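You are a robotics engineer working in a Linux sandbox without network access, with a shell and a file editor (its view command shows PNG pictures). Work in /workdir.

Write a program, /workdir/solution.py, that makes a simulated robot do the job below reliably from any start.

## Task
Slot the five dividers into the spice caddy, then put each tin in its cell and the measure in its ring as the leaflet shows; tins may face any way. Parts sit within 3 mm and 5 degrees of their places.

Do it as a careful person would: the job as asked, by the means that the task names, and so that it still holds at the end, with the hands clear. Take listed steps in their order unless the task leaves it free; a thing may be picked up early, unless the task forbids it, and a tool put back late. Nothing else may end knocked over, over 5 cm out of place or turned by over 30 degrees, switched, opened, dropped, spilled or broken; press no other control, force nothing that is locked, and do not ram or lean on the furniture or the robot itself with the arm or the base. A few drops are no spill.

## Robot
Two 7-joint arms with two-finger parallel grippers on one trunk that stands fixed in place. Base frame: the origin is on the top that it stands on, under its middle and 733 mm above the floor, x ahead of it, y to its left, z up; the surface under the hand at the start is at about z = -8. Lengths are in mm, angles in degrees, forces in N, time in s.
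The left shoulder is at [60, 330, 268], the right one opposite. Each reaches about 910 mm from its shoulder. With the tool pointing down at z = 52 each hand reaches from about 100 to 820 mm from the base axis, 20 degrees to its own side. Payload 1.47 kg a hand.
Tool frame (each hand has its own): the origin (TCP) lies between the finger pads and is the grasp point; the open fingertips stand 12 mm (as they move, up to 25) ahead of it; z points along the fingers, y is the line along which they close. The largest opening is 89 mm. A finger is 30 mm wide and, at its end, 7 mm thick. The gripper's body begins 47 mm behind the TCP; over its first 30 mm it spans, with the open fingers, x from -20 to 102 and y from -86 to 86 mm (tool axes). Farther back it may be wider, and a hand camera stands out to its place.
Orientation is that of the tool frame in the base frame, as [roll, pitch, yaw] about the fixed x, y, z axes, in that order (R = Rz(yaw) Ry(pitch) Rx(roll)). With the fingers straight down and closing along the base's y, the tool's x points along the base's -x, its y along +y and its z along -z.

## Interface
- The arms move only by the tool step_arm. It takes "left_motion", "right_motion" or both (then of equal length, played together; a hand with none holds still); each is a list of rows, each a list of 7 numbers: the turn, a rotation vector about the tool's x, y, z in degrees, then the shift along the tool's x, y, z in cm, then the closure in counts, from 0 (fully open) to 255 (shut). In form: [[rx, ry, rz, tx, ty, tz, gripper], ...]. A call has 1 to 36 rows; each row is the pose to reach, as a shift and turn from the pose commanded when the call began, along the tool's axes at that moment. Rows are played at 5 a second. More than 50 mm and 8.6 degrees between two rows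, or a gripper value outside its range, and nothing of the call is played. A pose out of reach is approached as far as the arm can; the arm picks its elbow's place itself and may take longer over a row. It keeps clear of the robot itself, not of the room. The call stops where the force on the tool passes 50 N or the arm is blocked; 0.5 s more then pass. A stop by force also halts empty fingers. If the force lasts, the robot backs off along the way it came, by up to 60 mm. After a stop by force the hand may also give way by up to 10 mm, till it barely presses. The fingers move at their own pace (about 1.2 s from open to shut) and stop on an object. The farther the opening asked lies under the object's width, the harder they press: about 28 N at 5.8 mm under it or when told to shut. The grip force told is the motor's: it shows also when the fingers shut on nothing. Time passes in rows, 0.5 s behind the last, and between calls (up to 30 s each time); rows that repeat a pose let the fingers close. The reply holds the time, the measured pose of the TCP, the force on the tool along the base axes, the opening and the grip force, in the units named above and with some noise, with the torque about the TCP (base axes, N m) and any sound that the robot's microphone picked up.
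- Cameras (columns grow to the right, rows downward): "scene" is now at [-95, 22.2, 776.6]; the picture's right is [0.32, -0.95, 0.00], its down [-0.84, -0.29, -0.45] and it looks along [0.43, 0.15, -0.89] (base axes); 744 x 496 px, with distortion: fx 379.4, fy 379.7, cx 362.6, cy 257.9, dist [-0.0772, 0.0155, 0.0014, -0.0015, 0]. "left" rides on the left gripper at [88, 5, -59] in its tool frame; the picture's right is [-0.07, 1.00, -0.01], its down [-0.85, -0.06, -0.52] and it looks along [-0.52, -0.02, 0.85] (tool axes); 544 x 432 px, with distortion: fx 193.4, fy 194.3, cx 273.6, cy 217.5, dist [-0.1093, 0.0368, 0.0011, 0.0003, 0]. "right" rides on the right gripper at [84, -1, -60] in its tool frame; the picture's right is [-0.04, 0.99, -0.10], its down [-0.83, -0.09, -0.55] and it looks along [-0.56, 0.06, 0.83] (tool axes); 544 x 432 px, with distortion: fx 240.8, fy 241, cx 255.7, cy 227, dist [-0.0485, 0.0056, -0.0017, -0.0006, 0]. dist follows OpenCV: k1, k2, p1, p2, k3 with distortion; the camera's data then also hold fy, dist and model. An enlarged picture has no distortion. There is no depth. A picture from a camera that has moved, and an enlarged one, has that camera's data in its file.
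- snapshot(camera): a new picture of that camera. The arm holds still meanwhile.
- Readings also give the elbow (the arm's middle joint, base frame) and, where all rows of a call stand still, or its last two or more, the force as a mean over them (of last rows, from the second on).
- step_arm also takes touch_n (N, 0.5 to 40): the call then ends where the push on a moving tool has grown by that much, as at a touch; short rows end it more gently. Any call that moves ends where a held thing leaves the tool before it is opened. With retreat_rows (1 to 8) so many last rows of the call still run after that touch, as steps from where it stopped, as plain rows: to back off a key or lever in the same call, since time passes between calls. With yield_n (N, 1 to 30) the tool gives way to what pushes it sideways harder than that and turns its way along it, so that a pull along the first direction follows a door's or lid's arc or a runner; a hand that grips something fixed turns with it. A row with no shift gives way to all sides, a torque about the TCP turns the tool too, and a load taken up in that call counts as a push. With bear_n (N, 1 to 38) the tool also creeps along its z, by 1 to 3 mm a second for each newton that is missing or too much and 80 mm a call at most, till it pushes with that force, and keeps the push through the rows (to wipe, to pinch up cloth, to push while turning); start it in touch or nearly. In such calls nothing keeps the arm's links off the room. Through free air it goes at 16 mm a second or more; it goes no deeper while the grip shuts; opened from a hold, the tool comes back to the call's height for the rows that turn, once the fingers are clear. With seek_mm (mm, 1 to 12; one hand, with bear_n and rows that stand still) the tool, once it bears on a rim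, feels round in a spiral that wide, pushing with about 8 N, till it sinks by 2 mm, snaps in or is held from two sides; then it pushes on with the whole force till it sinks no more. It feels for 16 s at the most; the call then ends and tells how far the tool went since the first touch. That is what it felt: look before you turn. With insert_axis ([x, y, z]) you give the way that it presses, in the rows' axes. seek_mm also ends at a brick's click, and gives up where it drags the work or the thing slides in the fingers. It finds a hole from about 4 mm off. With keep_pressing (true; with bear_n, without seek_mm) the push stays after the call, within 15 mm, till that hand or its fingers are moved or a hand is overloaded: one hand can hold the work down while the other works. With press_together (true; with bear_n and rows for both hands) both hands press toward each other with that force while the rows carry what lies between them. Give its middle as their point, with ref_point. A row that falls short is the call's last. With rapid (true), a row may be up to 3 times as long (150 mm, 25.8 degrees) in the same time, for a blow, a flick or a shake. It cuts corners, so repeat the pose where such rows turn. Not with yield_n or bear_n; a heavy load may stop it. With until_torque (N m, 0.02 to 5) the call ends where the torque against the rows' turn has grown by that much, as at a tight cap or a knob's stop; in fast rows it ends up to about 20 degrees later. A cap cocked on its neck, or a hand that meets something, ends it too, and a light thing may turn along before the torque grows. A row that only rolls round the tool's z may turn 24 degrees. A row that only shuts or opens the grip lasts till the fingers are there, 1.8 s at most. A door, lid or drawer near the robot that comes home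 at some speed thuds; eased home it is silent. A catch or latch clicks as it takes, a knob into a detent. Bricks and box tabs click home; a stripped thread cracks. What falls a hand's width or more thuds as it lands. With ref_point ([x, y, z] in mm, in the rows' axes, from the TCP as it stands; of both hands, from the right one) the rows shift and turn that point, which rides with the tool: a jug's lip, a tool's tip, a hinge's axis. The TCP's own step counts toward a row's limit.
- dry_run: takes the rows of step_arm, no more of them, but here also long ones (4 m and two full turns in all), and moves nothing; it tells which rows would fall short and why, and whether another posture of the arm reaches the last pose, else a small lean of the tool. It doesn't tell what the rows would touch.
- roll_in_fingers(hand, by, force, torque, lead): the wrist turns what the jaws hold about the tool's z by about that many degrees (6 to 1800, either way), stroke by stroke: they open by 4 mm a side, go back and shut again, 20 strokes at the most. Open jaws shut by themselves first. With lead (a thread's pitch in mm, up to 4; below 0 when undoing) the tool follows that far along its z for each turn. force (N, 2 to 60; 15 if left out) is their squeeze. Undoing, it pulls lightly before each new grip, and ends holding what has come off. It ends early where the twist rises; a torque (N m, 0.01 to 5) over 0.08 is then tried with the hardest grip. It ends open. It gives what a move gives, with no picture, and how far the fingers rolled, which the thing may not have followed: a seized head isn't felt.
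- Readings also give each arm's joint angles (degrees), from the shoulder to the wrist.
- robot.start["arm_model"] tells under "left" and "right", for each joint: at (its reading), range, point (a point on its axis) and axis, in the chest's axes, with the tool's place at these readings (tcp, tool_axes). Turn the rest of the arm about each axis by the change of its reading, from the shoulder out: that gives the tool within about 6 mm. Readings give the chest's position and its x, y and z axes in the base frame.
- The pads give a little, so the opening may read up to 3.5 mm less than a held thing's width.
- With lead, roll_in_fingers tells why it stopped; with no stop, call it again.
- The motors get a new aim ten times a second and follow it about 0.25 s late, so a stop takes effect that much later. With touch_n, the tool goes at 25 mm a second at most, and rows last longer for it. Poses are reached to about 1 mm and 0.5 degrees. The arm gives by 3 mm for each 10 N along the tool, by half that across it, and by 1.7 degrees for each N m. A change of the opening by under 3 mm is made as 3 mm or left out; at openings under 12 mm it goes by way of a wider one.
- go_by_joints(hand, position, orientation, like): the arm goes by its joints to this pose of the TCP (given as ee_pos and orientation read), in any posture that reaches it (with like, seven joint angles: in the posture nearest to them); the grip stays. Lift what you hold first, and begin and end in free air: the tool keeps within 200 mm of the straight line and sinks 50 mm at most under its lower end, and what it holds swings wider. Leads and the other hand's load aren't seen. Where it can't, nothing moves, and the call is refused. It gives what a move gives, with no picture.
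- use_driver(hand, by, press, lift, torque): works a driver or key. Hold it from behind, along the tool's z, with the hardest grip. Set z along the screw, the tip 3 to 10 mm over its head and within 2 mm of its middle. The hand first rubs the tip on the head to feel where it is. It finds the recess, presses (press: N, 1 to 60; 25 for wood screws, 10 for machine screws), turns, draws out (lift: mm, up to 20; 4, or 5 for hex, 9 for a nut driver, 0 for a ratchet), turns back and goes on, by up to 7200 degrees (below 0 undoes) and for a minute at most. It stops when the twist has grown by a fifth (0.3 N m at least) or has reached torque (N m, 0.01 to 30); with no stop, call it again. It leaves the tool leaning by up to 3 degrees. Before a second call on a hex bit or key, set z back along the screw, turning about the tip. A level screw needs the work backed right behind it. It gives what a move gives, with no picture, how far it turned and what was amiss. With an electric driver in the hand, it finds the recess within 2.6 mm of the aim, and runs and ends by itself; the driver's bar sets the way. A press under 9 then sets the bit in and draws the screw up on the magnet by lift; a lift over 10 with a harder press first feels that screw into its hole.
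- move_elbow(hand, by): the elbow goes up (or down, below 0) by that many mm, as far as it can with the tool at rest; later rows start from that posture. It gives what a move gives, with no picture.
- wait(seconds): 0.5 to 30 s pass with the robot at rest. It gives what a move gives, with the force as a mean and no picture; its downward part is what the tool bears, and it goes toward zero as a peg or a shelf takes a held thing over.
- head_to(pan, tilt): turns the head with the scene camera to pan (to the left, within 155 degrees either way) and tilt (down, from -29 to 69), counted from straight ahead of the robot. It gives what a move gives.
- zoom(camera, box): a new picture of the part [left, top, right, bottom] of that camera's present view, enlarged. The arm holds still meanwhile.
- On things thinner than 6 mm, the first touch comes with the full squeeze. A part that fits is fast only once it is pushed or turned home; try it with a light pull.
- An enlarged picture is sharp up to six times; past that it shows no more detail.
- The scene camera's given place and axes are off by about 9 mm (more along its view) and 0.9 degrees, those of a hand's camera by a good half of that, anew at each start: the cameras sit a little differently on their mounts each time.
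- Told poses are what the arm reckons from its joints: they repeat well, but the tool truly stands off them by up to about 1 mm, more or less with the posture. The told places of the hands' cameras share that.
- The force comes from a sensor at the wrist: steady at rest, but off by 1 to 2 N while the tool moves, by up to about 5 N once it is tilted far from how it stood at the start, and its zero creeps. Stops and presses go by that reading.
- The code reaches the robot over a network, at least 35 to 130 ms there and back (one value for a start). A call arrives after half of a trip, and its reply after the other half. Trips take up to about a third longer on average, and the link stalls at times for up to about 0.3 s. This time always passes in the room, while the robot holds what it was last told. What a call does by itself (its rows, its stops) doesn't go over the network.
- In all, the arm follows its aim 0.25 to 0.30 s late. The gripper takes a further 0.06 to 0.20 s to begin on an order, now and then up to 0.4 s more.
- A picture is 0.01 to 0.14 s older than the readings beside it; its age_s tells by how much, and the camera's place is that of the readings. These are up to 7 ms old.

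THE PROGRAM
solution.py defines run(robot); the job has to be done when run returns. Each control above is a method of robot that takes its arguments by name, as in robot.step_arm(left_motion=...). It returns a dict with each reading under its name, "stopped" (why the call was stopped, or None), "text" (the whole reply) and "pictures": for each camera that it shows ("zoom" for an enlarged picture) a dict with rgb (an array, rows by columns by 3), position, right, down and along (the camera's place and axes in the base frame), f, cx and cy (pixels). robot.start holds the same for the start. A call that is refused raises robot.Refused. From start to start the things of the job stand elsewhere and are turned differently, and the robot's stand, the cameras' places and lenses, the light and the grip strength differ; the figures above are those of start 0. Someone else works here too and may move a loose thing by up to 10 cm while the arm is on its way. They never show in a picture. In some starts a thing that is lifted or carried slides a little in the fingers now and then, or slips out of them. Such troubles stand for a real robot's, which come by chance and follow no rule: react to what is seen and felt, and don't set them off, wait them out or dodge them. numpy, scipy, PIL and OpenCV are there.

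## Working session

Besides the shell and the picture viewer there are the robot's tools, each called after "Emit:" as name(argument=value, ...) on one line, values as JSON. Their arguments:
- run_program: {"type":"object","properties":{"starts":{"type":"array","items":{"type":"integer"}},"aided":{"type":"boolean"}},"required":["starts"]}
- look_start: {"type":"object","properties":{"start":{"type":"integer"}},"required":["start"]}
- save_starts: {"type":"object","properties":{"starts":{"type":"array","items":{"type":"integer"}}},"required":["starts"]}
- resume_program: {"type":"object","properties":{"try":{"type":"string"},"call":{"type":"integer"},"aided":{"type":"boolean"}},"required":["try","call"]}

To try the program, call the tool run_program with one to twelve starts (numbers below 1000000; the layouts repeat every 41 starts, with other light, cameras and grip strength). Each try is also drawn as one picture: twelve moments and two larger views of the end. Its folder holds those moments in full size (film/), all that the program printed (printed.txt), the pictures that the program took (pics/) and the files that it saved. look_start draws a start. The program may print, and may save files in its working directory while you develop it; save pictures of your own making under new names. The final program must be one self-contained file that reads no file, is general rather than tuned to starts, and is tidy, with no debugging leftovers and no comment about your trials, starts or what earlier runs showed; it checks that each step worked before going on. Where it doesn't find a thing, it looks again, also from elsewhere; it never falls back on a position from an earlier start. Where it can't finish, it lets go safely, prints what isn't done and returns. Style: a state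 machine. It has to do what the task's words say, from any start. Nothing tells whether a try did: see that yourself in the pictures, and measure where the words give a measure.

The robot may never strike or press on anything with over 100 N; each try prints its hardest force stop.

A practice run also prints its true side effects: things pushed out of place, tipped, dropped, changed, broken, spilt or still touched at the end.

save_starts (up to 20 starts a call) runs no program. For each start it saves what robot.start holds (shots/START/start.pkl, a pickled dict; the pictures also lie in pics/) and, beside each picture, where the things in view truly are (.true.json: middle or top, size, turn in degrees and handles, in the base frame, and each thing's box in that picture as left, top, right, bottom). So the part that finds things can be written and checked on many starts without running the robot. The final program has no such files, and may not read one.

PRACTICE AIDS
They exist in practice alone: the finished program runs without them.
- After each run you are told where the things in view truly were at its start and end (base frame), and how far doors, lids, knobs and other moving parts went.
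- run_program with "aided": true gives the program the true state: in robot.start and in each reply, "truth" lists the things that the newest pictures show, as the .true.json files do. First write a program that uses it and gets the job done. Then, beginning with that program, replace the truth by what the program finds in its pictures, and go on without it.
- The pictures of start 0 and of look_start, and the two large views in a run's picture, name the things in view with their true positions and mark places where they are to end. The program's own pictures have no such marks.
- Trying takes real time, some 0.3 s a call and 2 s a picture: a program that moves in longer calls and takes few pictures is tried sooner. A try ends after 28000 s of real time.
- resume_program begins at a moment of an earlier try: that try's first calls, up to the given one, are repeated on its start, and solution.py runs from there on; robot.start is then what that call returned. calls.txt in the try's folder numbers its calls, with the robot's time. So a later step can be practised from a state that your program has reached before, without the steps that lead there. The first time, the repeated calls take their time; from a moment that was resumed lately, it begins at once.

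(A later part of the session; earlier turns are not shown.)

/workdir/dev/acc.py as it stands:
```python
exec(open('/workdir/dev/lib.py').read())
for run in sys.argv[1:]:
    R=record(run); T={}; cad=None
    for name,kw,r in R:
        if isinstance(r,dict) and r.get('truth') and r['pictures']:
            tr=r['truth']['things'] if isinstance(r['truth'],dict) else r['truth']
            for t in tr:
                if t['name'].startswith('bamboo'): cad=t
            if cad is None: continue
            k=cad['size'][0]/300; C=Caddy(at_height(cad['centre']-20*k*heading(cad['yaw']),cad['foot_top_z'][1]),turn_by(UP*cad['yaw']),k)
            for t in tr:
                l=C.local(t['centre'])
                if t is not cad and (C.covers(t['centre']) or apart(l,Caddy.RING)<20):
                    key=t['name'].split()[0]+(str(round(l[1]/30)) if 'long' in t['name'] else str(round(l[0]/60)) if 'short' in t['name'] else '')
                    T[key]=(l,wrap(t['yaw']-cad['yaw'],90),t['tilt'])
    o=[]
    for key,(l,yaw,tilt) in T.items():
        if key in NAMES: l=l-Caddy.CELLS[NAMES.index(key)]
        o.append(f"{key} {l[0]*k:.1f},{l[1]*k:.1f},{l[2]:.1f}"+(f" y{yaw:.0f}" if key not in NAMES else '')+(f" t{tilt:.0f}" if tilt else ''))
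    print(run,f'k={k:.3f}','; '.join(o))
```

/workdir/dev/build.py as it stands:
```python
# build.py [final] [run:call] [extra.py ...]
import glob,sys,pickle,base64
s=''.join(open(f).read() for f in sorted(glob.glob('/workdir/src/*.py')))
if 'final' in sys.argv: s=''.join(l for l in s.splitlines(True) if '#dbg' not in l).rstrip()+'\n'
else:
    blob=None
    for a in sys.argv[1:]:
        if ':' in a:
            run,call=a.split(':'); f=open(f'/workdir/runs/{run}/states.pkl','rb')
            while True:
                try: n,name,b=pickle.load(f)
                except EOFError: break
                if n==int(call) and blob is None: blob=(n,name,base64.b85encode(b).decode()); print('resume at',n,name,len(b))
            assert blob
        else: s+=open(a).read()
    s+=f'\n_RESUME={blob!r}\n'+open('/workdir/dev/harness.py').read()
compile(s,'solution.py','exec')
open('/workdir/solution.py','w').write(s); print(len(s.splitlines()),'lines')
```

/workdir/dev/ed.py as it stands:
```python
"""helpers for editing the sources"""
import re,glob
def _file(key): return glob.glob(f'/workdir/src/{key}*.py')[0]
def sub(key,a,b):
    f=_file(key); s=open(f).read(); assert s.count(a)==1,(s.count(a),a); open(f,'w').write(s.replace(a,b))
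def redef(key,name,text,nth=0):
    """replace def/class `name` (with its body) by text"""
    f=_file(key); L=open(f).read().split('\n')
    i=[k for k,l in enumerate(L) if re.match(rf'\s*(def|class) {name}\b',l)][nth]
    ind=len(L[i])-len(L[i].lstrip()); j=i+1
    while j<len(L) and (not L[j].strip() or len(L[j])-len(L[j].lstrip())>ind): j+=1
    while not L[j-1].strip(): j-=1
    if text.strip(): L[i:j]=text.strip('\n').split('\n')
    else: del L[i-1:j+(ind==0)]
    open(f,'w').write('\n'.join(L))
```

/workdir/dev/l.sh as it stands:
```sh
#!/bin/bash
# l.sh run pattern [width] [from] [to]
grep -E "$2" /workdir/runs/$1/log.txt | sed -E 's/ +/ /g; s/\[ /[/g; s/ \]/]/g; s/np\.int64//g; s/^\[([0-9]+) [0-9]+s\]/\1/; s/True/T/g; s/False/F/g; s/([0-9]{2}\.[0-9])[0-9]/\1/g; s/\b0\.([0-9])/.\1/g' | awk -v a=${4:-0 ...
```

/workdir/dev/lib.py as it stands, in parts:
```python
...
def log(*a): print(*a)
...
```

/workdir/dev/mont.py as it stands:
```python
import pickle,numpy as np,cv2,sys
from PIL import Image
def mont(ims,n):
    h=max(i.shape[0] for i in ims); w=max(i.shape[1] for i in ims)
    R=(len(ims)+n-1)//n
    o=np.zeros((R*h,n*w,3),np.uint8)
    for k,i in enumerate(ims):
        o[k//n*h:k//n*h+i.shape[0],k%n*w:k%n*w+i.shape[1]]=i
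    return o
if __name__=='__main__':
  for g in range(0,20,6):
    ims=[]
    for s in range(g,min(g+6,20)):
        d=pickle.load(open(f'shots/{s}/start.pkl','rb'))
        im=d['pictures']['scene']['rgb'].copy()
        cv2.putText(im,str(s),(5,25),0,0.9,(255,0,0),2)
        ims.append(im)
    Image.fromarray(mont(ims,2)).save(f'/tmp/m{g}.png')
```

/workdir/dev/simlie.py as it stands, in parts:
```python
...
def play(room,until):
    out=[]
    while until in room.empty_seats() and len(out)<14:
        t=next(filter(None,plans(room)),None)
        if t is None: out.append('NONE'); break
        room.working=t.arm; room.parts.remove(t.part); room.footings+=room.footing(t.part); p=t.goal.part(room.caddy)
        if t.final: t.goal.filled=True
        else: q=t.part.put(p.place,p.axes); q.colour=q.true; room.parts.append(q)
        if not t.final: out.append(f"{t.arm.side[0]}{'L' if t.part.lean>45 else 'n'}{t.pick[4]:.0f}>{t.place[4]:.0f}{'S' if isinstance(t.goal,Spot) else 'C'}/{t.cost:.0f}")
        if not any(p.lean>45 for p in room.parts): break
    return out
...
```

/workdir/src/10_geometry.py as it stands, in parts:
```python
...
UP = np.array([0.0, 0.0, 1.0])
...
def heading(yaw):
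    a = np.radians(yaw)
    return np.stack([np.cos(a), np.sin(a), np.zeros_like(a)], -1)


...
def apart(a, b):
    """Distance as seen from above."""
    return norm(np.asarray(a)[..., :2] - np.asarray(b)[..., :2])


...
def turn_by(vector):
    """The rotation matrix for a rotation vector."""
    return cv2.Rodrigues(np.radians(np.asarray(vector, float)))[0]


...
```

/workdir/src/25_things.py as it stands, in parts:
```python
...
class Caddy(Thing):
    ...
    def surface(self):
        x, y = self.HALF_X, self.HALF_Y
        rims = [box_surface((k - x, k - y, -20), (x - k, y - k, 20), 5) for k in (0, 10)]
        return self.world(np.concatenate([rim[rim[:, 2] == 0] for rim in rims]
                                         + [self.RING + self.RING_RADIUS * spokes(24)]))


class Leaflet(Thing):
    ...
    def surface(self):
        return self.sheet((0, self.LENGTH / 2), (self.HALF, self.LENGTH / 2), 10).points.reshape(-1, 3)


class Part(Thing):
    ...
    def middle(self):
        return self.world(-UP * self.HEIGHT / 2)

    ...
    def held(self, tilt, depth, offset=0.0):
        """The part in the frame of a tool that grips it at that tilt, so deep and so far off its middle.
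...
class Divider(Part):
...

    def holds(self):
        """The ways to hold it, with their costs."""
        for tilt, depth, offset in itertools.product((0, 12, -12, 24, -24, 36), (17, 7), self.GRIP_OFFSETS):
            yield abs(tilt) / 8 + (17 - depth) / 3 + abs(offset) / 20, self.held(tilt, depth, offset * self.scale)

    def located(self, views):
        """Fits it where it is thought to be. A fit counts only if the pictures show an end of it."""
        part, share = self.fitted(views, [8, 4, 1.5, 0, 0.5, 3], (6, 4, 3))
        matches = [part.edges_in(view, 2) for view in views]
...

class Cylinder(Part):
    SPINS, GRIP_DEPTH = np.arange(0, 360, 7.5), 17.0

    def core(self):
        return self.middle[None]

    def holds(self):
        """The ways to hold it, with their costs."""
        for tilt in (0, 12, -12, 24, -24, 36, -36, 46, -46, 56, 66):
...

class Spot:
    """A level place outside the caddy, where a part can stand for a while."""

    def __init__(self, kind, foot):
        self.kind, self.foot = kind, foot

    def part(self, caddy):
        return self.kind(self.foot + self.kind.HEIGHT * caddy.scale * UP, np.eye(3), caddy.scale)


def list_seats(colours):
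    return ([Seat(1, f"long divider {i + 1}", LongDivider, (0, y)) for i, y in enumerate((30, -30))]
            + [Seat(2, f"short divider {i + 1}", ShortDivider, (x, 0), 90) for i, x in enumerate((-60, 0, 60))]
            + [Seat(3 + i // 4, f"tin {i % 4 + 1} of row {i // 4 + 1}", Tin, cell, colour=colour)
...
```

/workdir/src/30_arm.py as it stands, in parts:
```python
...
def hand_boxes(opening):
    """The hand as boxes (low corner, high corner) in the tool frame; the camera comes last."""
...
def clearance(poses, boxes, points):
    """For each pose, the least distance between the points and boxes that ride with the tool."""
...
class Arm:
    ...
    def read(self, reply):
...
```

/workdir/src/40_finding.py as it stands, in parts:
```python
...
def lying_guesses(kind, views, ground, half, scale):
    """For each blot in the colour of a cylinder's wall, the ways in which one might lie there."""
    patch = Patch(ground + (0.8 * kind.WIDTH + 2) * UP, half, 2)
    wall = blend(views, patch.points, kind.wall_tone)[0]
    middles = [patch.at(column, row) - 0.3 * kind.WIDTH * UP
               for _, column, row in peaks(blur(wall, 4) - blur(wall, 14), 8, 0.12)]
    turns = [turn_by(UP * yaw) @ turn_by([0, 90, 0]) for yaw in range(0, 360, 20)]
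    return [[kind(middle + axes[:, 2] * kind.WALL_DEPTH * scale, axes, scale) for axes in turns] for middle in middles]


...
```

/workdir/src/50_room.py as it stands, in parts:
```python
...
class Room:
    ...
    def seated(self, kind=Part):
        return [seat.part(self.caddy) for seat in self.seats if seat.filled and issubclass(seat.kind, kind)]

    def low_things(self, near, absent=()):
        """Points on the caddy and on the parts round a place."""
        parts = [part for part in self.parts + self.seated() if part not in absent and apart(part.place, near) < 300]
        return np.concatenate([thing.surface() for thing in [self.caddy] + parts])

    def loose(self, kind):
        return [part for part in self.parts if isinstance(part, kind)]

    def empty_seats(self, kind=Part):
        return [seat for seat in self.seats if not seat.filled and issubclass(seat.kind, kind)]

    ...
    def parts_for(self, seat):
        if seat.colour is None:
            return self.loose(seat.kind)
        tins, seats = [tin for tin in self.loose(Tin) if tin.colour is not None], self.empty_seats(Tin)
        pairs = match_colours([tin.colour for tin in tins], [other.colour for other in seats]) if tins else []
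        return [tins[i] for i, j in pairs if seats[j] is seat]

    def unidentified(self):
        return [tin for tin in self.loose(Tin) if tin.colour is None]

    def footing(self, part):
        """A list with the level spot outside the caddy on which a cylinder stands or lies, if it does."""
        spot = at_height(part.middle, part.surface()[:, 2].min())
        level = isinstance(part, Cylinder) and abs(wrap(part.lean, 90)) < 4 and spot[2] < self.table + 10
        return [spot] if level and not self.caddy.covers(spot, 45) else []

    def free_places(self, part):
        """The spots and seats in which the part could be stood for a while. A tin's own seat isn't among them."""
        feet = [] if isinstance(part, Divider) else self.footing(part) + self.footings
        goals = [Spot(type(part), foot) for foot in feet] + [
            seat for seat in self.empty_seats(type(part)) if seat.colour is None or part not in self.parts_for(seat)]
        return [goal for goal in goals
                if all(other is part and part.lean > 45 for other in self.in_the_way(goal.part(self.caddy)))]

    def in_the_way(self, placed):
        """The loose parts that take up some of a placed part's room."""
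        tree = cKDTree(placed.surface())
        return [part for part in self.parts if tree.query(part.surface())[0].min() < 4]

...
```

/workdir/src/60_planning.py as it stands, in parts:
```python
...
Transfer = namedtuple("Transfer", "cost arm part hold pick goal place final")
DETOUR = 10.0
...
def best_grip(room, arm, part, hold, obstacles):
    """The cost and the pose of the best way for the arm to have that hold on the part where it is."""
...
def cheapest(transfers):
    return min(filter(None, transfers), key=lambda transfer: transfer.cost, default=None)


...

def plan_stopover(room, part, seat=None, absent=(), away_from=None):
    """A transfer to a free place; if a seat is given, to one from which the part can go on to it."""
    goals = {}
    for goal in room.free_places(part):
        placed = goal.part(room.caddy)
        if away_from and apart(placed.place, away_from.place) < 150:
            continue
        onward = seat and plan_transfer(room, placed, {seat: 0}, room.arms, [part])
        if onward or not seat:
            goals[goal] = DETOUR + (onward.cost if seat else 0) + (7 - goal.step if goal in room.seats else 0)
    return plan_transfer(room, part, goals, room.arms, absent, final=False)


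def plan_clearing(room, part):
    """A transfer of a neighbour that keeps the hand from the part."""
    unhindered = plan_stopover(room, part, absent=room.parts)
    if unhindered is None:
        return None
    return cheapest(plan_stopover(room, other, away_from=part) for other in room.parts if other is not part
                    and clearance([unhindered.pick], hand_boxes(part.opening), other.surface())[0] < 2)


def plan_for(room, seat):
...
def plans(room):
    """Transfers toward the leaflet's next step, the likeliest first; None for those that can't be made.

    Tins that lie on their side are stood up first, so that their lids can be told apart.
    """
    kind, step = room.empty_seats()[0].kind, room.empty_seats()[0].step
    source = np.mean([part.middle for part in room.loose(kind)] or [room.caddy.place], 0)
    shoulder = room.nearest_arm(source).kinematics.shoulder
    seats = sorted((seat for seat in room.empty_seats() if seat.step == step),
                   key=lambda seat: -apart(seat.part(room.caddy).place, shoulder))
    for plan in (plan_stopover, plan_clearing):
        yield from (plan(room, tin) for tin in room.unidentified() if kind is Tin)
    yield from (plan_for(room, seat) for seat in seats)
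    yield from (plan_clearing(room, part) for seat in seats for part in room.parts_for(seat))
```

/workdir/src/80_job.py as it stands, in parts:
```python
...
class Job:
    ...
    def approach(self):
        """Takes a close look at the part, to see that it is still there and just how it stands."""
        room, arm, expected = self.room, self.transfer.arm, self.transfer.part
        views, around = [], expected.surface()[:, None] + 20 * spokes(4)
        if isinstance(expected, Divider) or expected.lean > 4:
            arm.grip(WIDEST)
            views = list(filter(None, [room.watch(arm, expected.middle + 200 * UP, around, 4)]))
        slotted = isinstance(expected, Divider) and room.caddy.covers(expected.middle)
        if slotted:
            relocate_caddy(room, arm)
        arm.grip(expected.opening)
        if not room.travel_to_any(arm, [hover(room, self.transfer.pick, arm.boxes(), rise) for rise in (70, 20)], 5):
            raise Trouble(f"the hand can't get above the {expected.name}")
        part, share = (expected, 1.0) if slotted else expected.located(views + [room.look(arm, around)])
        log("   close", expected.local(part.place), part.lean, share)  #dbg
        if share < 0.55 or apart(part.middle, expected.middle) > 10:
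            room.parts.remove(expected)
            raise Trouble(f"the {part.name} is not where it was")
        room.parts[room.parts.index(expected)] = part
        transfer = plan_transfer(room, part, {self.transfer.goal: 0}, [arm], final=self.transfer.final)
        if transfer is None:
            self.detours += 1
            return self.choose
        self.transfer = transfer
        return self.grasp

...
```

```bash
cd /workdir && echo 'Transfer.__new__.__defaults__=(True,)' >> dev/lib.py; (timeout 550 python3 dev/simlie.py 0 020_start4 020_start13 020_start8 > /tmp/o1 2>&1 &); timeout 550 python3 dev/simlie.py 1 020_start12 020_start22 020_start37; cat /tmp/o1
```

```text
020_start12 4 [476. 271.] -10 lL-24>66C/36 1s
020_start12 5 [465. 328.] 113 ln0>0S/11 lL-34>56S/21 2s
020_start12 2 [419. 151.] -136 NONE 1s
020_start12 4 [472. 251.] -155 ln0>0S/11 rL44>-46S/43 2s
020_start12 1 [669. 422.] 155 lL-34>56C/25 1s
020_start22 3 [ 474. -194.] 55 rn0>0S/11 lL44>-46S/20 2s
020_start22 0 [ 385. -149.] -128 rL-34>56C/30 1s
020_start22 2 [ 364. -121.] 156 rn0>0C/13 rn0>0C/13 lL-34>56S/32 12s
020_start22 4 [432.  27.] -14 lL-34>56S/23 1s
020_start22 6 [338. -20.] -106 lL-34>56S/47 1s
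020_start37 9 [594. 261.] 61 lL-34>56S/20 1s
020_start37 7 [585. 180.] -61 rL54>-36S/18 1s
020_start37 3 [676. 157.] 45 NONE 0s
020_start37 1 [562.  99.] -105 lL-34>56C/24 1s
020_start37 8 [465. 204.] -169 ln0>0S/11 rL-34>56S/20 2s
020_start4 8 [682. 280.] 102 lL44>-46S/18 1s
020_start4 6 [566. 330.] -67 lL-34>56S/19 0s
020_start4 9 [467. 239.] -152 NONE 1s
020_start4 7 [606. 409.] -7 NONE 1s
020_start4 7 [489. 381.] 56 lL-34>56S/18 0s
020_start13 7 [ 490. -307.] 105 ln0>0S/11 lL44>-46S/18 3s
020_start13 0 [ 161. -391.] -87 rL-44>46C/29 1s
020_start13 1 [ 285. -339.] -111 rL-34>56C/27 1s
020_start13 7 [ 487. -334.] 112 ln0>0S/11 lL44>-46S/35 3s
020_start13 3 [ 193. -137.] -79 ln0>0S/11 ln0>0S/11 lL-34>56S/24 4s
020_start8 2 [618. 255.] -32 NONE 2s
020_start8 3 [741. 194.] 42 NONE 0s
020_start8 3 [726. 254.] -38 NONE 0s
020_start8 2 [638. 236.] 63 ln14>0S/11 lL-34>56S/18 1s
020_start8 7 [579. 315.] 20 lL-34>56S/18 0s
```

```bash
cd /workdir && cat > /tmp/e.py <<'EOF'
exec(open('/workdir/dev/ed.py').read())
redef('25','Spot','''
class Spot:
    """A level place outside the caddy, where a cylinder can stand, or lie toward some yaw, for a while."""

    def __init__(self, kind, foot, yaw=None):
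        self.kind, self.foot, self.yaw = kind, foot, yaw

    def part(self, caddy):
        if self.yaw is None:
            return self.kind(self.foot + self.kind.HEIGHT * caddy.scale * UP, np.eye(3), caddy.scale)
        top = self.foot + (self.kind.WIDTH * UP + self.kind.HEIGHT * heading(self.yaw)) * caddy.scale / 2
        return self.kind(top, lying_toward(self.yaw), caddy.scale)
''')
sub('25','''class Cylinder(Part):''','''def lying_toward(yaw):
    return turn_by(UP * yaw) @ turn_by([0, 90, 0])


class Cylinder(Part):''')
sub('40',"[turn_by(UP * yaw) @ turn_by([0, 90, 0]) for yaw in range(0, 360, 20)]","[lying_toward(yaw) for yaw in range(0, 360, 20)]")
redef('25','holds','''
    def holds(self):
        """The ways to hold it, with their costs: by its top, or from the side by its middle."""
        for tilt in (0, 12, -12, 24, -24, 36, -36, 46, -46, 56, 66):
            yield abs(tilt) / 8, self.held(tilt, self.GRIP_DEPTH)
        for side, tilt in itertools.product((90, -90) if self.lean > 45 else (), (0, 15, -15, 30)):
            yield abs(tilt) / 8, self.held(side + tilt, self.HEIGHT / 2 + 6)
''',1)
redef('50','low_things','''
    def low_things(self, near):
        """Points on the caddy and on the parts round a place."""
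        parts = [part for part in self.parts + self.seated() if apart(part.place, near) < 300]
        return np.concatenate([thing.surface() for thing in [self.caddy] + parts])

    def without(self, parts):
        """The room as it would be with these loose parts taken away."""
        other = copy.copy(self)
        other.parts = [part for part in self.parts if part not in parts]
        return other
''')
redef('50','free_places','''
    def free_places(self, part, yaws=(None,)):
        """Where the part could be stood, or laid toward these yaws, for a while. A tin's own seat isn't offered."""
        feet = [] if isinstance(part, Divider) else self.footing(part) + self.footings
        goals = [Spot(type(part), foot, yaw) for foot in feet for yaw in yaws]
        if None in yaws:
            goals += [seat for seat in self.empty_seats(type(part))
                      if seat.colour is None or part not in self.parts_for(seat)]
        room = self.without([part] if part.lean > 45 else [])
        return [goal for goal in goals if not room.in_the_way(goal.part(self.caddy))]
''')
redef('60','plan_transfer','''
def plan_transfer(room, part, goals, arms, final=True):
    """The best way for one of the arms to take the part to one of the goals in one grip, or None.

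    goals maps seats or spots to what each costs.
    """
    best, least = None, np.inf
    ends = {goal: goal.part(room.caddy) for goal in goals}
    obstacles = {end: room.without([part]).low_things(end.place) for end in (part, *ends.values())}
    ways = [(cost + (arm is not room.working), arm, hold) for arm in arms for cost, hold in part.holds()]
    for cost, arm, hold in sorted(ways, key=lambda way: way[0]):
        if cost + min(goals.values(), default=np.inf) + 1 >= least:
            break
        pick_cost, pick = best_grip(room, arm, part, hold, obstacles[part])
        for goal, end in ends.items():
            total = cost + pick_cost + goals[goal]
            if total < least:
                place_cost, place = best_grip(room, arm, end, hold, obstacles[end])
                if total + place_cost < least:
                    least = total + place_cost
                    best = Transfer(least, arm, part, hold, pick, goal, place, final)
    return best
''')
redef('60','plan_stopover','''
def plan_stopover(room, part, seat=None, away_from=None):
    """A transfer that stands the part in a free place; if a seat is given, in one from which it can go on to it."""
    goals = {}
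    for goal in room.free_places(part):
        placed = goal.part(room.caddy)
        if away_from and apart(placed.place, away_from.place) < 150:
            continue
        onward = seat and plan_transfer(room.without([part]), placed, {seat: 0}, room.arms)
        if onward or not seat:
            goals[goal] = DETOUR + (onward.cost if seat else 0) + (7 - goal.step if goal in room.seats else 0)
    return plan_transfer(room, part, goals, room.arms, final=False)


def plan_righting(room, part):
    """A transfer that stands a lying part up, or that first lays it down where this is easier."""
    direct, goals = plan_stopover(room, part), {}
    if direct and direct.cost < 2.8 * DETOUR:
        return direct
    for goal in room.free_places(part, range(0, 360, 45)):
        onward = len(goals) < 12 and plan_stopover(room.without([part]), goal.part(room.caddy))
        if onward:
            goals[goal] = onward.cost + DETOUR / 2
    return cheapest([direct, plan_transfer(room, part, goals, room.arms, final=False)])
''')
redef('60','plan_clearing','''
def plan_clearing(room, part):
    """A transfer of a neighbour that keeps the hand from the part."""
    unhindered = plan_righting(room.without(room.parts), part)
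    if unhindered is None:
        return None
    return cheapest(plan_stopover(room, other, away_from=part) for other in room.without([part]).parts
                    if clearance([unhindered.pick], hand_boxes(part.opening), other.surface())[0] < 2)
''')
sub('60',"""    for plan in (plan_stopover, plan_clearing):
        yield from (plan(room, tin) for tin in room.unidentified() if kind is Tin)
""","""    for plan in (plan_righting, plan_clearing):
        yield from (plan(room, part) for part in room.loose(kind) if part.lean > 45 or part in room.unidentified())
""")
EOF
python3 /tmp/e.py; sed -i "s/q.colour=q.true;/q.colour=q.true if q.lean<45 else None;/; s/if not any(p.lean>45/if not any(p.lean>45/" dev/simlie.py; python3 dev/build.py; (timeout 550 python3 dev/simlie.py 0 020_start4 020_start13 020_start8 > /tmp/o1 2>&1 &); timeout 550 python3 dev/simlie.py 1 020_start12 020_start22 020_start37; sleep 60; cat /tmp/o1
```

```text
2088 lines
020_start12 4 [476. 271.] -10 lL-0>-0S/27 rL44>-46S/19 26s
020_start12 5 [465. 328.] 113 lL0>0S/26 rL44>-46S/19 23s
020_start12 2 [419. 151.] -136 lL0>0S/25 rL44>-46S/18 25s
020_start12 4 [472. 251.] -155 ln0>0S/11 rL44>-46S/43 45s
020_start12 1 [669. 422.] 155 lL-34>56C/25 1s
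020_start22 3 [ 474. -194.] 55 rL0>0S/24 rL44>-46S/17 39s
020_start22 0 [ 385. -149.] -128 rL-34>56C/30 13s
020_start22 2 [ 364. -121.] 156 rL0>0S/29 rL-34>56C/23 37s
020_start22 4 [432.  27.] -14 lL-34>56S/23 2s
020_start22 6 [338. -20.] -106 lL-34>56S/47 42s
020_start37 9 [594. 261.] 61 lL-34>56S/20 1s
020_start37 7 [585. 180.] -61 rL54>-36S/18 2s
020_start37 3 [676. 157.] 45 lL-0>-0S/26 lL44>-46S/18 30s
020_start37 1 [562.  99.] -105 lL-34>56C/24 2s
020_start37 8 [465. 204.] -169 lL0>0S/25 rL44>-46S/18 30s
020_start4 8 [682. 280.] 102 lL44>-46S/18 1s
020_start4 6 [566. 330.] -67 lL-34>56S/19 1s
020_start4 9 [467. 239.] -152 lL0>0S/25 lL-44>46S/17 16s
020_start4 7 [606. 409.] -7 lL-0>-0S/24 lL-34>56S/18 19s
020_start4 7 [489. 381.] 56 lL-34>56S/18 1s
020_start13 7 [ 490. -307.] 105 rL0>0S/24 lL44>-46S/18 29s
020_start13 0 [ 161. -391.] -87 rL-44>46C/29 1s
020_start13 1 [ 285. -339.] -111 rL-34>56C/27 1s
020_start13 7 [ 487. -334.] 112 rL0>0S/24 lL44>-46S/18 29s
020_start13 3 [ 193. -137.] -79 rL0>0S/27 lL44>-46S/18 33s
020_start8 2 [618. 255.] -32 lL-0>-0S/25 lL-34>56S/18 22s
020_start8 3 [741. 194.] 42 lL-0>-0S/24 lL44>-46S/17 24s
020_start8 3 [726. 254.] -38 lL-0>-0S/24 lL-44>46S/17 25s
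020_start8 2 [638. 236.] 63 lL-0>-0S/25 lL-34>56S/18 27s
020_start8 7 [579. 315.] 20 lL-34>56S/18 1s
```

```bash
cd /workdir && cat > /tmp/e.py <<'EOF'
exec(open('/workdir/dev/ed.py').read())
sub('60',"""    for plan in (plan_righting, plan_clearing):
        yield from (plan(room, part) for part in room.loose(kind) if part.lean > 45 or part in room.unidentified())
""","""    for part in room.loose(kind):
        if part.lean > 45 or part in room.unidentified():
            righting = plan_righting(room, part)
            if righting is None or righting.cost > 3.5 * DETOUR:
                yield plan_clearing(room, part)
            yield righting
""")
EOF
python3 /tmp/e.py; python3 dev/build.py
```

```text
2092 lines
```

Emit:
run_program(starts=[10,8,13,22,37,28], aided=true)

```text
start 10: the program ran to its end; ended at 1442 s after 963 calls; force stops 0; side effects: none; picture: runs/021_start10/film.png
truly, at the start (base frame, mm): bamboo spice caddy middle [585.0, -37.0, -163.0], turned 77.0 degrees; long caddy divider middle [469.0, -449.0, -163.0], turned 165.0 degrees; long caddy divider middle [480.0, -408.0, -163.0], turned 165.0 degrees; short caddy divider middle [491.0, -368.0, -163.0], turned 165.0 degrees; short caddy divider middle [502.0, -327.0, -163.0], turned 165.0 degrees; short caddy divider middle [513.0, -287.0, -163.0], turned 165.0 degrees; caraway tin middle [545.0, 296.0, -150.0], turned 46.0 degrees; cayenne tin middle [704.0, 346.0, -150.0], turned 93.0 degrees; cinnamon tin middle [460.0, 233.0, -150.0], turned 70.0 degrees; fennel tin middle [619.0, 284.0, -150.0], turned 47.0 degrees; garlic tin middle [485.0, 382.0, -150.0], turned 94.0 degrees; juniper tin middle [680.0, 197.0, -150.0], turned 71.0 degrees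; nigella tin middle [631.0, 358.0, -150.0], turned 48.0 degrees; oregano tin middle [554.0, 363.0, -156.0], turned -16.0 degrees; paprika tin middle [692.0, 272.0, -150.0], turned 72.0 degrees; poppy tin middle [472.0, 308.0, -150.0], turned 49.0 degrees
truly, at the end (base frame, mm): bamboo spice caddy middle [645.0, -40.0, -163.0], turned 66.0 degrees; long caddy divider middle [664.0, -68.0, -158.0], turned -114.0 degrees; long caddy divider middle [612.0, -46.0, -158.0], turned -113.0 degrees; short caddy divider middle [661.0, -5.0, -158.0], turned 157.0 degrees; short caddy divider middle [637.0, -57.0, -158.0], turned 156.0 degrees; short caddy divider middle [616.0, -108.0, -158.0], turned 156.0 degrees; caraway tin middle [553.0, -113.0, -145.0], turned 15.0 degrees; cayenne tin middle [575.0, -61.0, -145.0], turned 9.0 degrees; cinnamon tin middle [597.0, -9.0, -145.0], turned 1.0 degrees; fennel tin middle [620.0, 42.0, -145.0], turned 23.0 degrees; garlic tin middle [605.0, -134.0, -145.0], turned 48.0 degrees; juniper tin middle [627.0, -83.0, -145.0], turned 102.0 degrees; nigella tin middle [649.0, -31.0, -145.0], turned -17.0 degrees; oregano tin middle [671.0, 19.0, -145.0], turned -103.0 degrees; paprika tin middle [656.0, -156.0, -145.0], turned 33.0 degrees; poppy tin middle [678.0, -105.0, -145.0], turned 85.0 degrees
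The caddy is complete.

start 8: the program ran to its end; ended at 941 s after 699 calls; force stops 0; side effects: none; picture: runs/021_start8/film.png
truly, at the start (base frame, mm): bamboo spice caddy middle [618.0, 18.0, -158.0], turned 166.0 degrees; long caddy divider middle [504.0, -407.0, -159.0], turned -9.0 degrees; long caddy divider middle [523.0, -383.0, -159.0], turned 171.0 degrees; short caddy divider middle [519.0, -314.0, -159.0], turned 5.0 degrees; short caddy divider middle [526.0, -268.0, -159.0], turned -9.0 degrees; short caddy divider middle [560.0, -216.0, -159.0], turned 7.0 degrees; caraway tin middle [683.0, 429.0, -145.0], turned -105.0 degrees; cayenne tin middle [820.0, 440.0, -149.0], turned 18.0 degrees; cinnamon tin middle [629.0, 266.0, -145.0], turned -63.0 degrees; fennel tin middle [721.0, 251.0, -141.0], turned 101.0 degrees; garlic tin middle [576.0, 347.0, -145.0], turned 60.0 degrees; juniper tin middle [848.0, 359.0, -149.0], turned -96.0 degrees; nigella tin middle [492.0, 260.0, -145.0], turned 70.0 degrees; oregano tin middle [570.0, 288.0, -145.0], turned -62.0 degrees; paprika tin middle [822.0, 228.0, -149.0], turned -64.0 degrees; poppy tin middle [568.0, 415.0, -145.0], turned 45.0 degrees
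truly, at the end (base frame, mm): bamboo spice caddy middle [618.0, 18.0, -158.0], turned 166.0 degrees; long caddy divider middle [645.0, 44.0, -153.0], turned -14.0 degrees; long caddy divider middle [631.0, -17.0, -153.0], turned 166.0 degrees; short caddy divider middle [699.0, -1.0, -153.0], turned 76.0 degrees; short caddy divider middle [578.0, 28.0, -153.0], turned 76.0 degrees; short caddy divider middle [638.0, 14.0, -153.0], turned 77.0 degrees; caraway tin middle [715.0, -70.0, -139.0], turned -149.0 degrees; cayenne tin middle [655.0, -54.0, -139.0], turned -26.0 degrees; cinnamon tin middle [594.0, -40.0, -139.0], turned -92.0 degrees; fennel tin middle [533.0, -25.0, -139.0], turned 72.0 degrees; garlic tin middle [729.0, -9.0, -139.0], turned -59.0 degrees; juniper tin middle [668.0, 6.0, -139.0], turned -155.0 degrees; nigella tin middle [608.0, 21.0, -139.0], turned 19.0 degrees; oregano tin middle [547.0, 35.0, -139.0], turned -113.0 degrees; paprika tin middle [744.0, 51.0, -139.0], turned -123.0 degrees; poppy tin middle [683.0, 67.0, -139.0], turned -7.0 degrees
The caddy is complete.

start 13: the program ran to its end; ended at 1009 s after 700 calls; force stops 0; side effects: none; picture: runs/021_start13/film.png
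truly, at the start (base frame, mm): bamboo spice caddy middle [275.0, 112.0, 13.0], turned -171.0 degrees; long caddy divider middle [302.0, 552.0, 12.0], turned 179.0 degrees; long caddy divider middle [302.0, 507.0, 12.0], turned 179.0 degrees; short caddy divider middle [301.0, 462.0, 12.0], turned 179.0 degrees; short caddy divider middle [319.0, 399.0, 12.0], turned -176.0 degrees; short caddy divider middle [300.0, 372.0, 12.0], turned 179.0 degrees; caraway tin middle [218.0, -255.0, 26.0], turned 49.0 degrees; cayenne tin middle [302.0, -296.0, 26.0], turned -95.0 degrees; cinnamon tin middle [430.0, -143.0, 26.0], turned -141.0 degrees; fennel tin middle [206.0, -160.0, 26.0], turned -30.0 degrees; garlic tin middle [299.0, -153.0, 26.0], turned 59.0 degrees; juniper tin middle [40.0, -219.0, 22.0], turned 45.0 degrees; nigella tin middle [383.0, -211.0, 26.0], turned 72.0 degrees; oregano tin middle [461.0, -312.0, 26.0], turned 77.0 degrees; paprika tin middle [232.0, -328.0, 26.0], turned 75.0 degrees; poppy tin middle [312.0, -217.0, 26.0], turned -11.0 degrees
truly, at the end (base frame, mm): bamboo spice caddy middle [275.0, 112.0, 13.0], turned -171.0 degrees; long caddy divider middle [290.0, 144.0, 18.0], turned -171.0 degrees; long caddy divider middle [299.0, 85.0, 18.0], turned -171.0 degrees; short caddy divider middle [353.0, 124.0, 18.0], turned 99.0 degrees; short caddy divider middle [295.0, 115.0, 18.0], turned 99.0 degrees; short caddy divider middle [235.0, 105.0, 18.0], turned 99.0 degrees; caraway tin middle [393.0, 69.0, 32.0], turned 24.0 degrees; cayenne tin middle [334.0, 59.0, 32.0], turned -49.0 degrees; cinnamon tin middle [275.0, 51.0, 32.0], turned -109.0 degrees; fennel tin middle [215.0, 42.0, 32.0], turned -14.0 degrees; garlic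 tin middle [384.0, 129.0, 32.0], turned 75.0 degrees; juniper tin middle [324.0, 121.0, 32.0], turned 31.0 degrees; nigella tin middle [265.0, 111.0, 32.0], turned 118.0 degrees; oregano tin middle [205.0, 102.0, 32.0], turned 153.0 degrees; paprika tin middle [374.0, 188.0, 32.0], turned 159.0 degrees; poppy tin middle [315.0, 178.0, 32.0], turned 20.0 degrees
The caddy is complete.

start 22: the program ran to its end; ended at 974 s after 659 calls; force stops 0; side effects: none; picture: runs/021_start22/film.png
truly, at the start (base frame, mm): bamboo spice caddy middle [303.0, 211.0, 10.0], turned -82.0 degrees; long caddy divider middle [294.0, 661.0, 9.0], turned 173.0 degrees; long caddy divider middle [307.0, 617.0, 9.0], turned 6.0 degrees; short caddy divider middle [312.0, 571.0, 9.0], turned -174.0 degrees; short caddy divider middle [317.0, 526.0, 9.0], turned -174.0 degrees; short caddy divider middle [341.0, 477.0, 9.0], turned 171.0 degrees; caraway tin middle [391.0, -187.0, 23.0], turned -132.0 degrees; cayenne tin middle [127.0, -220.0, 19.0], turned 154.0 degrees; cinnamon tin middle [335.0, -133.0, 23.0], turned -4.0 degrees; fennel tin middle [473.0, -176.0, 23.0], turned 64.0 degrees; garlic tin middle [435.0, -15.0, 23.0], turned 97.0 degrees; juniper tin middle [130.0, -53.0, 19.0], turned 140.0 degrees; nigella tin middle [374.0, -18.0, 23.0], turned 88.0 degrees; oregano tin middle [273.0, -114.0, 23.0], turned -169.0 degrees; paprika tin middle [143.0, -136.0, 19.0], turned -162.0 degrees; poppy tin middle [456.0, -114.0, 23.0], turned -99.0 degrees
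truly, at the end (base frame, mm): bamboo spice caddy middle [303.0, 211.0, 10.0], turned -82.0 degrees; long caddy divider middle [271.0, 226.0, 15.0], turned 98.0 degrees; long caddy divider middle [331.0, 235.0, 15.0], turned -82.0 degrees; short caddy divider middle [293.0, 291.0, 15.0], turned -172.0 degrees; short caddy divider middle [310.0, 170.0, 15.0], turned -172.0 degrees; short caddy divider middle [301.0, 230.0, 15.0], turned -172.0 degrees; caraway tin middle [349.0, 329.0, 29.0], turned -72.0 degrees; cayenne tin middle [357.0, 269.0, 29.0], turned 72.0 degrees; cinnamon tin middle [365.0, 210.0, 29.0], turned 49.0 degrees; fennel tin middle [373.0, 148.0, 29.0], turned 65.0 degrees; garlic tin middle [288.0, 321.0, 29.0], turned 98.0 degrees; juniper tin middle [296.0, 261.0, 29.0], turned 118.0 degrees; nigella tin middle [305.0, 199.0, 29.0], turned 87.0 degrees; oregano tin middle [313.0, 141.0, 29.0], turned -161.0 degrees; paprika tin middle [132.0, -138.0, 19.0], turned -157.0 degrees; poppy tin middle [456.0, -114.0, 23.0], turned -99.0 degrees
Giving up: the right hand can't get a view of the caddy.
Not done: tin 1 of row 3, tin 2 of row 3, tin 3 of row 3, tin 4 of row 3, measure

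start 37: the program ran to its end; ended at 1485 s after 890 calls; force stops 0; side effects: none; picture: runs/021_start37/film.png
truly, at the start (base frame, mm): bamboo spice caddy middle [650.0, -93.0, -164.0], turned -170.0 degrees; long caddy divider middle [685.0, -565.0, -165.0], turned 7.0 degrees; long caddy divider middle [679.0, -519.0, -165.0], turned -162.0 degrees; short caddy divider middle [664.0, -451.0, -165.0], turned 6.0 degrees; short caddy divider middle [668.0, -426.0, -165.0], turned 7.0 degrees; short caddy divider middle [674.0, -386.0, -165.0], turned 2.0 degrees; caraway tin middle [510.0, 261.0, -151.0], turned 36.0 degrees; cayenne tin middle [511.0, 111.0, -151.0], turned -90.0 degrees; cinnamon tin middle [453.0, 106.0, -151.0], turned -36.0 degrees; fennel tin middle [640.0, 203.0, -151.0], turned -48.0 degrees; garlic tin middle [397.0, 253.0, -151.0], turned 60.0 degrees; juniper tin middle [752.0, 275.0, -155.0], turned -46.0 degrees; nigella tin middle [565.0, 281.0, -151.0], turned 73.0 degrees; oregano tin middle [583.0, 192.0, -151.0], turned 115.0 degrees; paprika tin middle [523.0, 174.0, -151.0], turned -54.0 degrees; poppy tin middle [619.0, 313.0, -151.0], turned -12.0 degrees
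truly, at the end (base frame, mm): bamboo spice caddy middle [650.0, -93.0, -164.0], turned -170.0 degrees; long caddy divider middle [664.0, -58.0, -159.0], turned 10.0 degrees; long caddy divider middle [675.0, -120.0, -159.0], turned -170.0 degrees; short caddy divider middle [670.0, -88.0, -159.0], turned 100.0 degrees; short caddy divider middle [730.0, -77.0, -159.0], turned 100.0 degrees; short caddy divider middle [674.0, -396.0, -168.0], turned 2.0 degrees; caraway tin middle [510.0, 261.0, -151.0], turned 36.0 degrees; cayenne tin middle [511.0, 111.0, -151.0], turned -90.0 degrees; cinnamon tin middle [453.0, 106.0, -151.0], turned -36.0 degrees; fennel tin middle [640.0, 203.0, -151.0], turned -48.0 degrees; garlic tin middle [397.0, 253.0, -151.0], turned 60.0 degrees; juniper tin middle [752.0, 275.0, -155.0], turned -46.0 degrees; nigella tin middle [565.0, 281.0, -151.0], turned 73.0 degrees; oregano tin middle [583.0, 192.0, -151.0], turned 115.0 degrees; paprika tin middle [523.0, 174.0, -151.0], turned -54.0 degrees; poppy tin middle [619.0, 313.0, -151.0], turned -12.0 degrees
Giving up: no part can be brought to the place of short divider 3.
Not done: short divider 3, tin 1 of row 1, tin 2 of row 1, tin 3 of row 1, tin 4 of row 1, tin 1 of row 2, tin

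start 28: the program ran to its end; ended at 996 s after 707 calls; force stops 0; side effects: none; picture: runs/021_start28/film.png
truly, at the start (base frame, mm): bamboo spice caddy middle [584.0, 38.0, -156.0], turned -21.0 degrees; long caddy divider middle [492.0, -413.0, -157.0], turned 172.0 degrees; long caddy divider middle [496.0, -367.0, -157.0], turned -21.0 degrees; short caddy divider middle [512.0, -325.0, -157.0], turned -21.0 degrees; short caddy divider middle [528.0, -282.0, -157.0], turned -21.0 degrees; short caddy divider middle [555.0, -236.0, -157.0], turned 164.0 degrees; caraway tin middle [512.0, 418.0, -143.0], turned -178.0 degrees; cayenne tin middle [732.0, 450.0, -139.0], turned 1.0 degrees; cinnamon tin middle [489.0, 277.0, -143.0], turned 75.0 degrees; fennel tin middle [798.0, 219.0, -147.0], turned 92.0 degrees; garlic tin middle [565.0, 370.0, -143.0], turned -22.0 degrees; juniper tin middle [744.0, 332.0, -136.0], turned -127.0 degrees; nigella tin middle [818.0, 385.0, -147.0], turned -129.0 degrees; oregano tin middle [571.0, 440.0, -143.0], turned 100.0 degrees; paprika tin middle [851.0, 288.0, -147.0], turned -62.0 degrees; poppy tin middle [495.0, 361.0, -143.0], turned 54.0 degrees
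truly, at the end (base frame, mm): bamboo spice caddy middle [584.0, 38.0, -156.0], turned -21.0 degrees; long caddy divider middle [577.0, 74.0, -151.0], turned 159.0 degrees; long caddy divider middle [556.0, 17.0, -151.0], turned -21.0 degrees; short caddy divider middle [623.0, 24.0, -151.0], turned 69.0 degrees; short caddy divider middle [566.0, 45.0, -151.0], turned 69.0 degrees; short caddy divider middle [510.0, 67.0, -151.0], turned -111.0 degrees; caraway tin middle [502.0, 133.0, -137.0], turned 117.0 degrees; cayenne tin middle [559.0, 113.0, -137.0], turned -20.0 degrees; cinnamon tin middle [616.0, 91.0, -137.0], turned 62.0 degrees; fennel tin middle [673.0, 70.0, -137.0], turned 79.0 degrees; garlic tin middle [481.0, 77.0, -137.0], turned -96.0 degrees; juniper tin middle [538.0, 56.0, -137.0], turned 168.0 degrees; nigella tin middle [595.0, 34.0, -137.0], turned -112.0 degrees; oregano tin middle [652.0, 13.0, -137.0], turned -18.0 degrees; paprika tin middle [460.0, 21.0, -137.0], turned 30.0 degrees; poppy tin middle [516.0, 0.0, -137.0], turned 71.0 degrees
The caddy is complete.
```

```bash
cd /workdir && cat > dev/sum.sh <<'EOF'
#!/bin/bash
# sum.sh 021 : what was unusual in each run
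for d in /workdir/runs/$1*; do r=$(basename $d); echo "== $r $(tail -1 $d/log.txt | cut -c1-60)"; /workdir/dev/l.sh $r "TROUBLE|REFUSED|NO ROUTE|put back|POSTURE|FELL|swing stopped|left the tool|PLAN.*False|jiggled|sought|Traceback|SOUND" ${2:-120} | head -${3:-14}; done
EOF
chmod +x dev/sum.sh; dev/sum.sh 021 130 18; python3 dev/acc.py 021_start10 021_start8 021_start13 021_start28
```

```text
== 021_start10 [963 1442s] real 1886.84 cpu 169.74
72 TROUBLE the caddy could not be measured
420 PLAN tin tin 3 of row 3 right 14.6 F [530.9 220.5 -113.6 22.1 7.7 .4] [697.1 -56.0 -111.7 28.9 12. -0.]
448 PLAN tin spot left 31.0 F [553.4 357.1 -138.3 -108.6 -15.7 -7.69] [533.8 214.1 -137.1 -90. -15. -0.]
476 PLAN tin spot right 19.0 F [533.8 189.4 -141.5 90. 44. 0.] [535.5 207.3 -118.3 -82.5 -46. -0.]
587 TROUBLE no part can be brought to the place of tin 3 of row 1
675 stopped left stopped in row 3 (left hand): the held thing left the tool; the commanded pose is now the measured one [678. 197.
675 TROUBLE the left arm did not get where it was sent
821 PLAN tin spot right 12.0 F [700.2 -54.4 -112.6 21.4 0. -0.] [459.1 232.8 -115.5 52.5 0. -0.]
== 021_start13 [700 1009s] real 1464.49 cpu 72.41
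== 021_start22 [659 974s] real 1366.15 cpu 60.46
388 POSTURE [32. 2.6 -11.4 131.8 .7 45.5 -47.2] [20.5 2.74 0. 131.5 0. 45.7 -47.]
581 TROUBLE the right hand can't get a view of the caddy
586 TROUBLE the right hand can't get a view of the caddy
595 put back [.09 .27 .21 -.1 .1 0.] T
605 TROUBLE the right hand can't get a view of the caddy
610 TROUBLE the right hand can't get a view of the caddy
619 put back [-.09 -.39 .16 0. 0. -.1] T
628 stopped right stopped in row 4 (right hand): the held thing left the tool; the commanded pose is now the measured one [145.8 -
628 TROUBLE the right arm did not get where it was sent
652 TROUBLE the right hand can't get a view of the caddy
656 put back [.32 .14 .12 -.1 -.1 .1] T
== 021_start28 [707 996s] real 1534.18 cpu 62.89
== 021_start37 [890 1485s] real 1972.46 cpu 327.33
241 TROUBLE the short divider can't be set down as it is held
251 put back [.16 .1 .15 .18 .37 0.] T
270 TROUBLE the short divider can't be set down as it is held
280 put back [.87 .12 9.01 -.1 .37 0.] T
290 TROUBLE the short divider is not where it was
371 PLAN short divider short divider 3 right 33.1 F [731.2 -416.8 -142.4 7.08 -.12 -0.] [596.9 -36.4 -134.7 100.4 0. -0.]
477 TROUBLE no part can be brought to the place of short divider 3
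563 TROUBLE no part can be brought to the place of short divider 3
644 TROUBLE no part can be brought to the place of short divider 3
728 TROUBLE no part can be brought to the place of short divider 3
809 TROUBLE no part can be brought to the place of short divider 3
889 TROUBLE no part can be brought to the place of short divider 3
== 021_start8 [699 941s] real 1481.62 cpu 62.6
021_start10 k=0.930 long-1 0.7,-28.7,-14.0 y0; long1 -0.3,27.7,-14.0 y1; short1 57.1,-0.4,-14.0 y1; short0 -0.2,0.4,-14.0 y0; short-1 -55.3,-1.2,-14.0 y0; oregano -0.6,0.2,0.0; caraway -1.8,-1.4,0.0; cayenne -1.2,-0.4,0.0; fennel -0.4,0.4,0.0; cinnamon -0.5,0.7,0.0; garlic 0.2,-1.7,0.0; juniper -0.1,-1.0,0.0; nigella 0.5,0.0,0.0; paprika 0.8,-1.4,0.0; poppy 0.5,-0.8,0.0
021_start8 k=1.033 long-1 0.8,-31.8,-13.5 y0; long1 -0.4,30.8,-13.5 y0; short-1 -62.5,-1.2,-13.5 y0; short0 0.3,-1.0,-13.5 y1; short1 61.9,-0.0,-13.5 y0; caraway -1.7,-0.1,0.0; cayenne -1.7,-1.1,0.0; cinnamon -1.1,0.1,0.0; fennel -0.3,0.3,0.0; garlic -0.6,-0.7,0.0; juniper 0.2,-0.5,0.0; nigella 0.1,-0.5,0.0; oregano 0.7,0.7,0.0; paprika -0.6,-0.5,0.0; poppy 0.5,-1.3,0.0
021_start13 k=0.997 long1 0.5,30.4,-14.0 y0; long-1 0.1,-29.3,-14.0 y0; short-1 -59.0,0.3,-14.0 y0; short0 -0.3,0.2,-14.0 y0; short1 60.5,0.7,-14.0 y0; caraway -0.2,1.1,0.0; cayenne -0.1,1.8,0.0; cinnamon -0.4,0.4,0.0; fennel 0.4,-0.0,0.0; garlic -0.7,0.3,0.0; juniper 0.0,-1.2,0.0; nigella 0.1,-0.6,0.0; oregano 0.9,-1.1,0.0; paprika -0.0,0.2,0.0; poppy 0.0,0.9,0.0
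021_start28 k=1.003 long1 0.6,31.1,-14.0 y0; long-1 1.5,-29.6,-14.0 y0; short1 61.5,0.9,-14.0 y0; short0 0.8,0.1,-14.0 y0; short-1 -59.4,0.6,-14.0 y0; fennel 1.4,1.6,0.0; cinnamon 0.8,0.7,0.0; cayenne -0.1,0.9,0.0; caraway -0.2,-0.9,0.0; oregano 2.2,1.0,0.0; nigella 1.7,0.2,0.0; juniper 0.8,0.3,0.0; garlic 0.2,-0.5,0.0; poppy 0.3,0.4,0.0; paprika 0.7,-0.1,0.0
```

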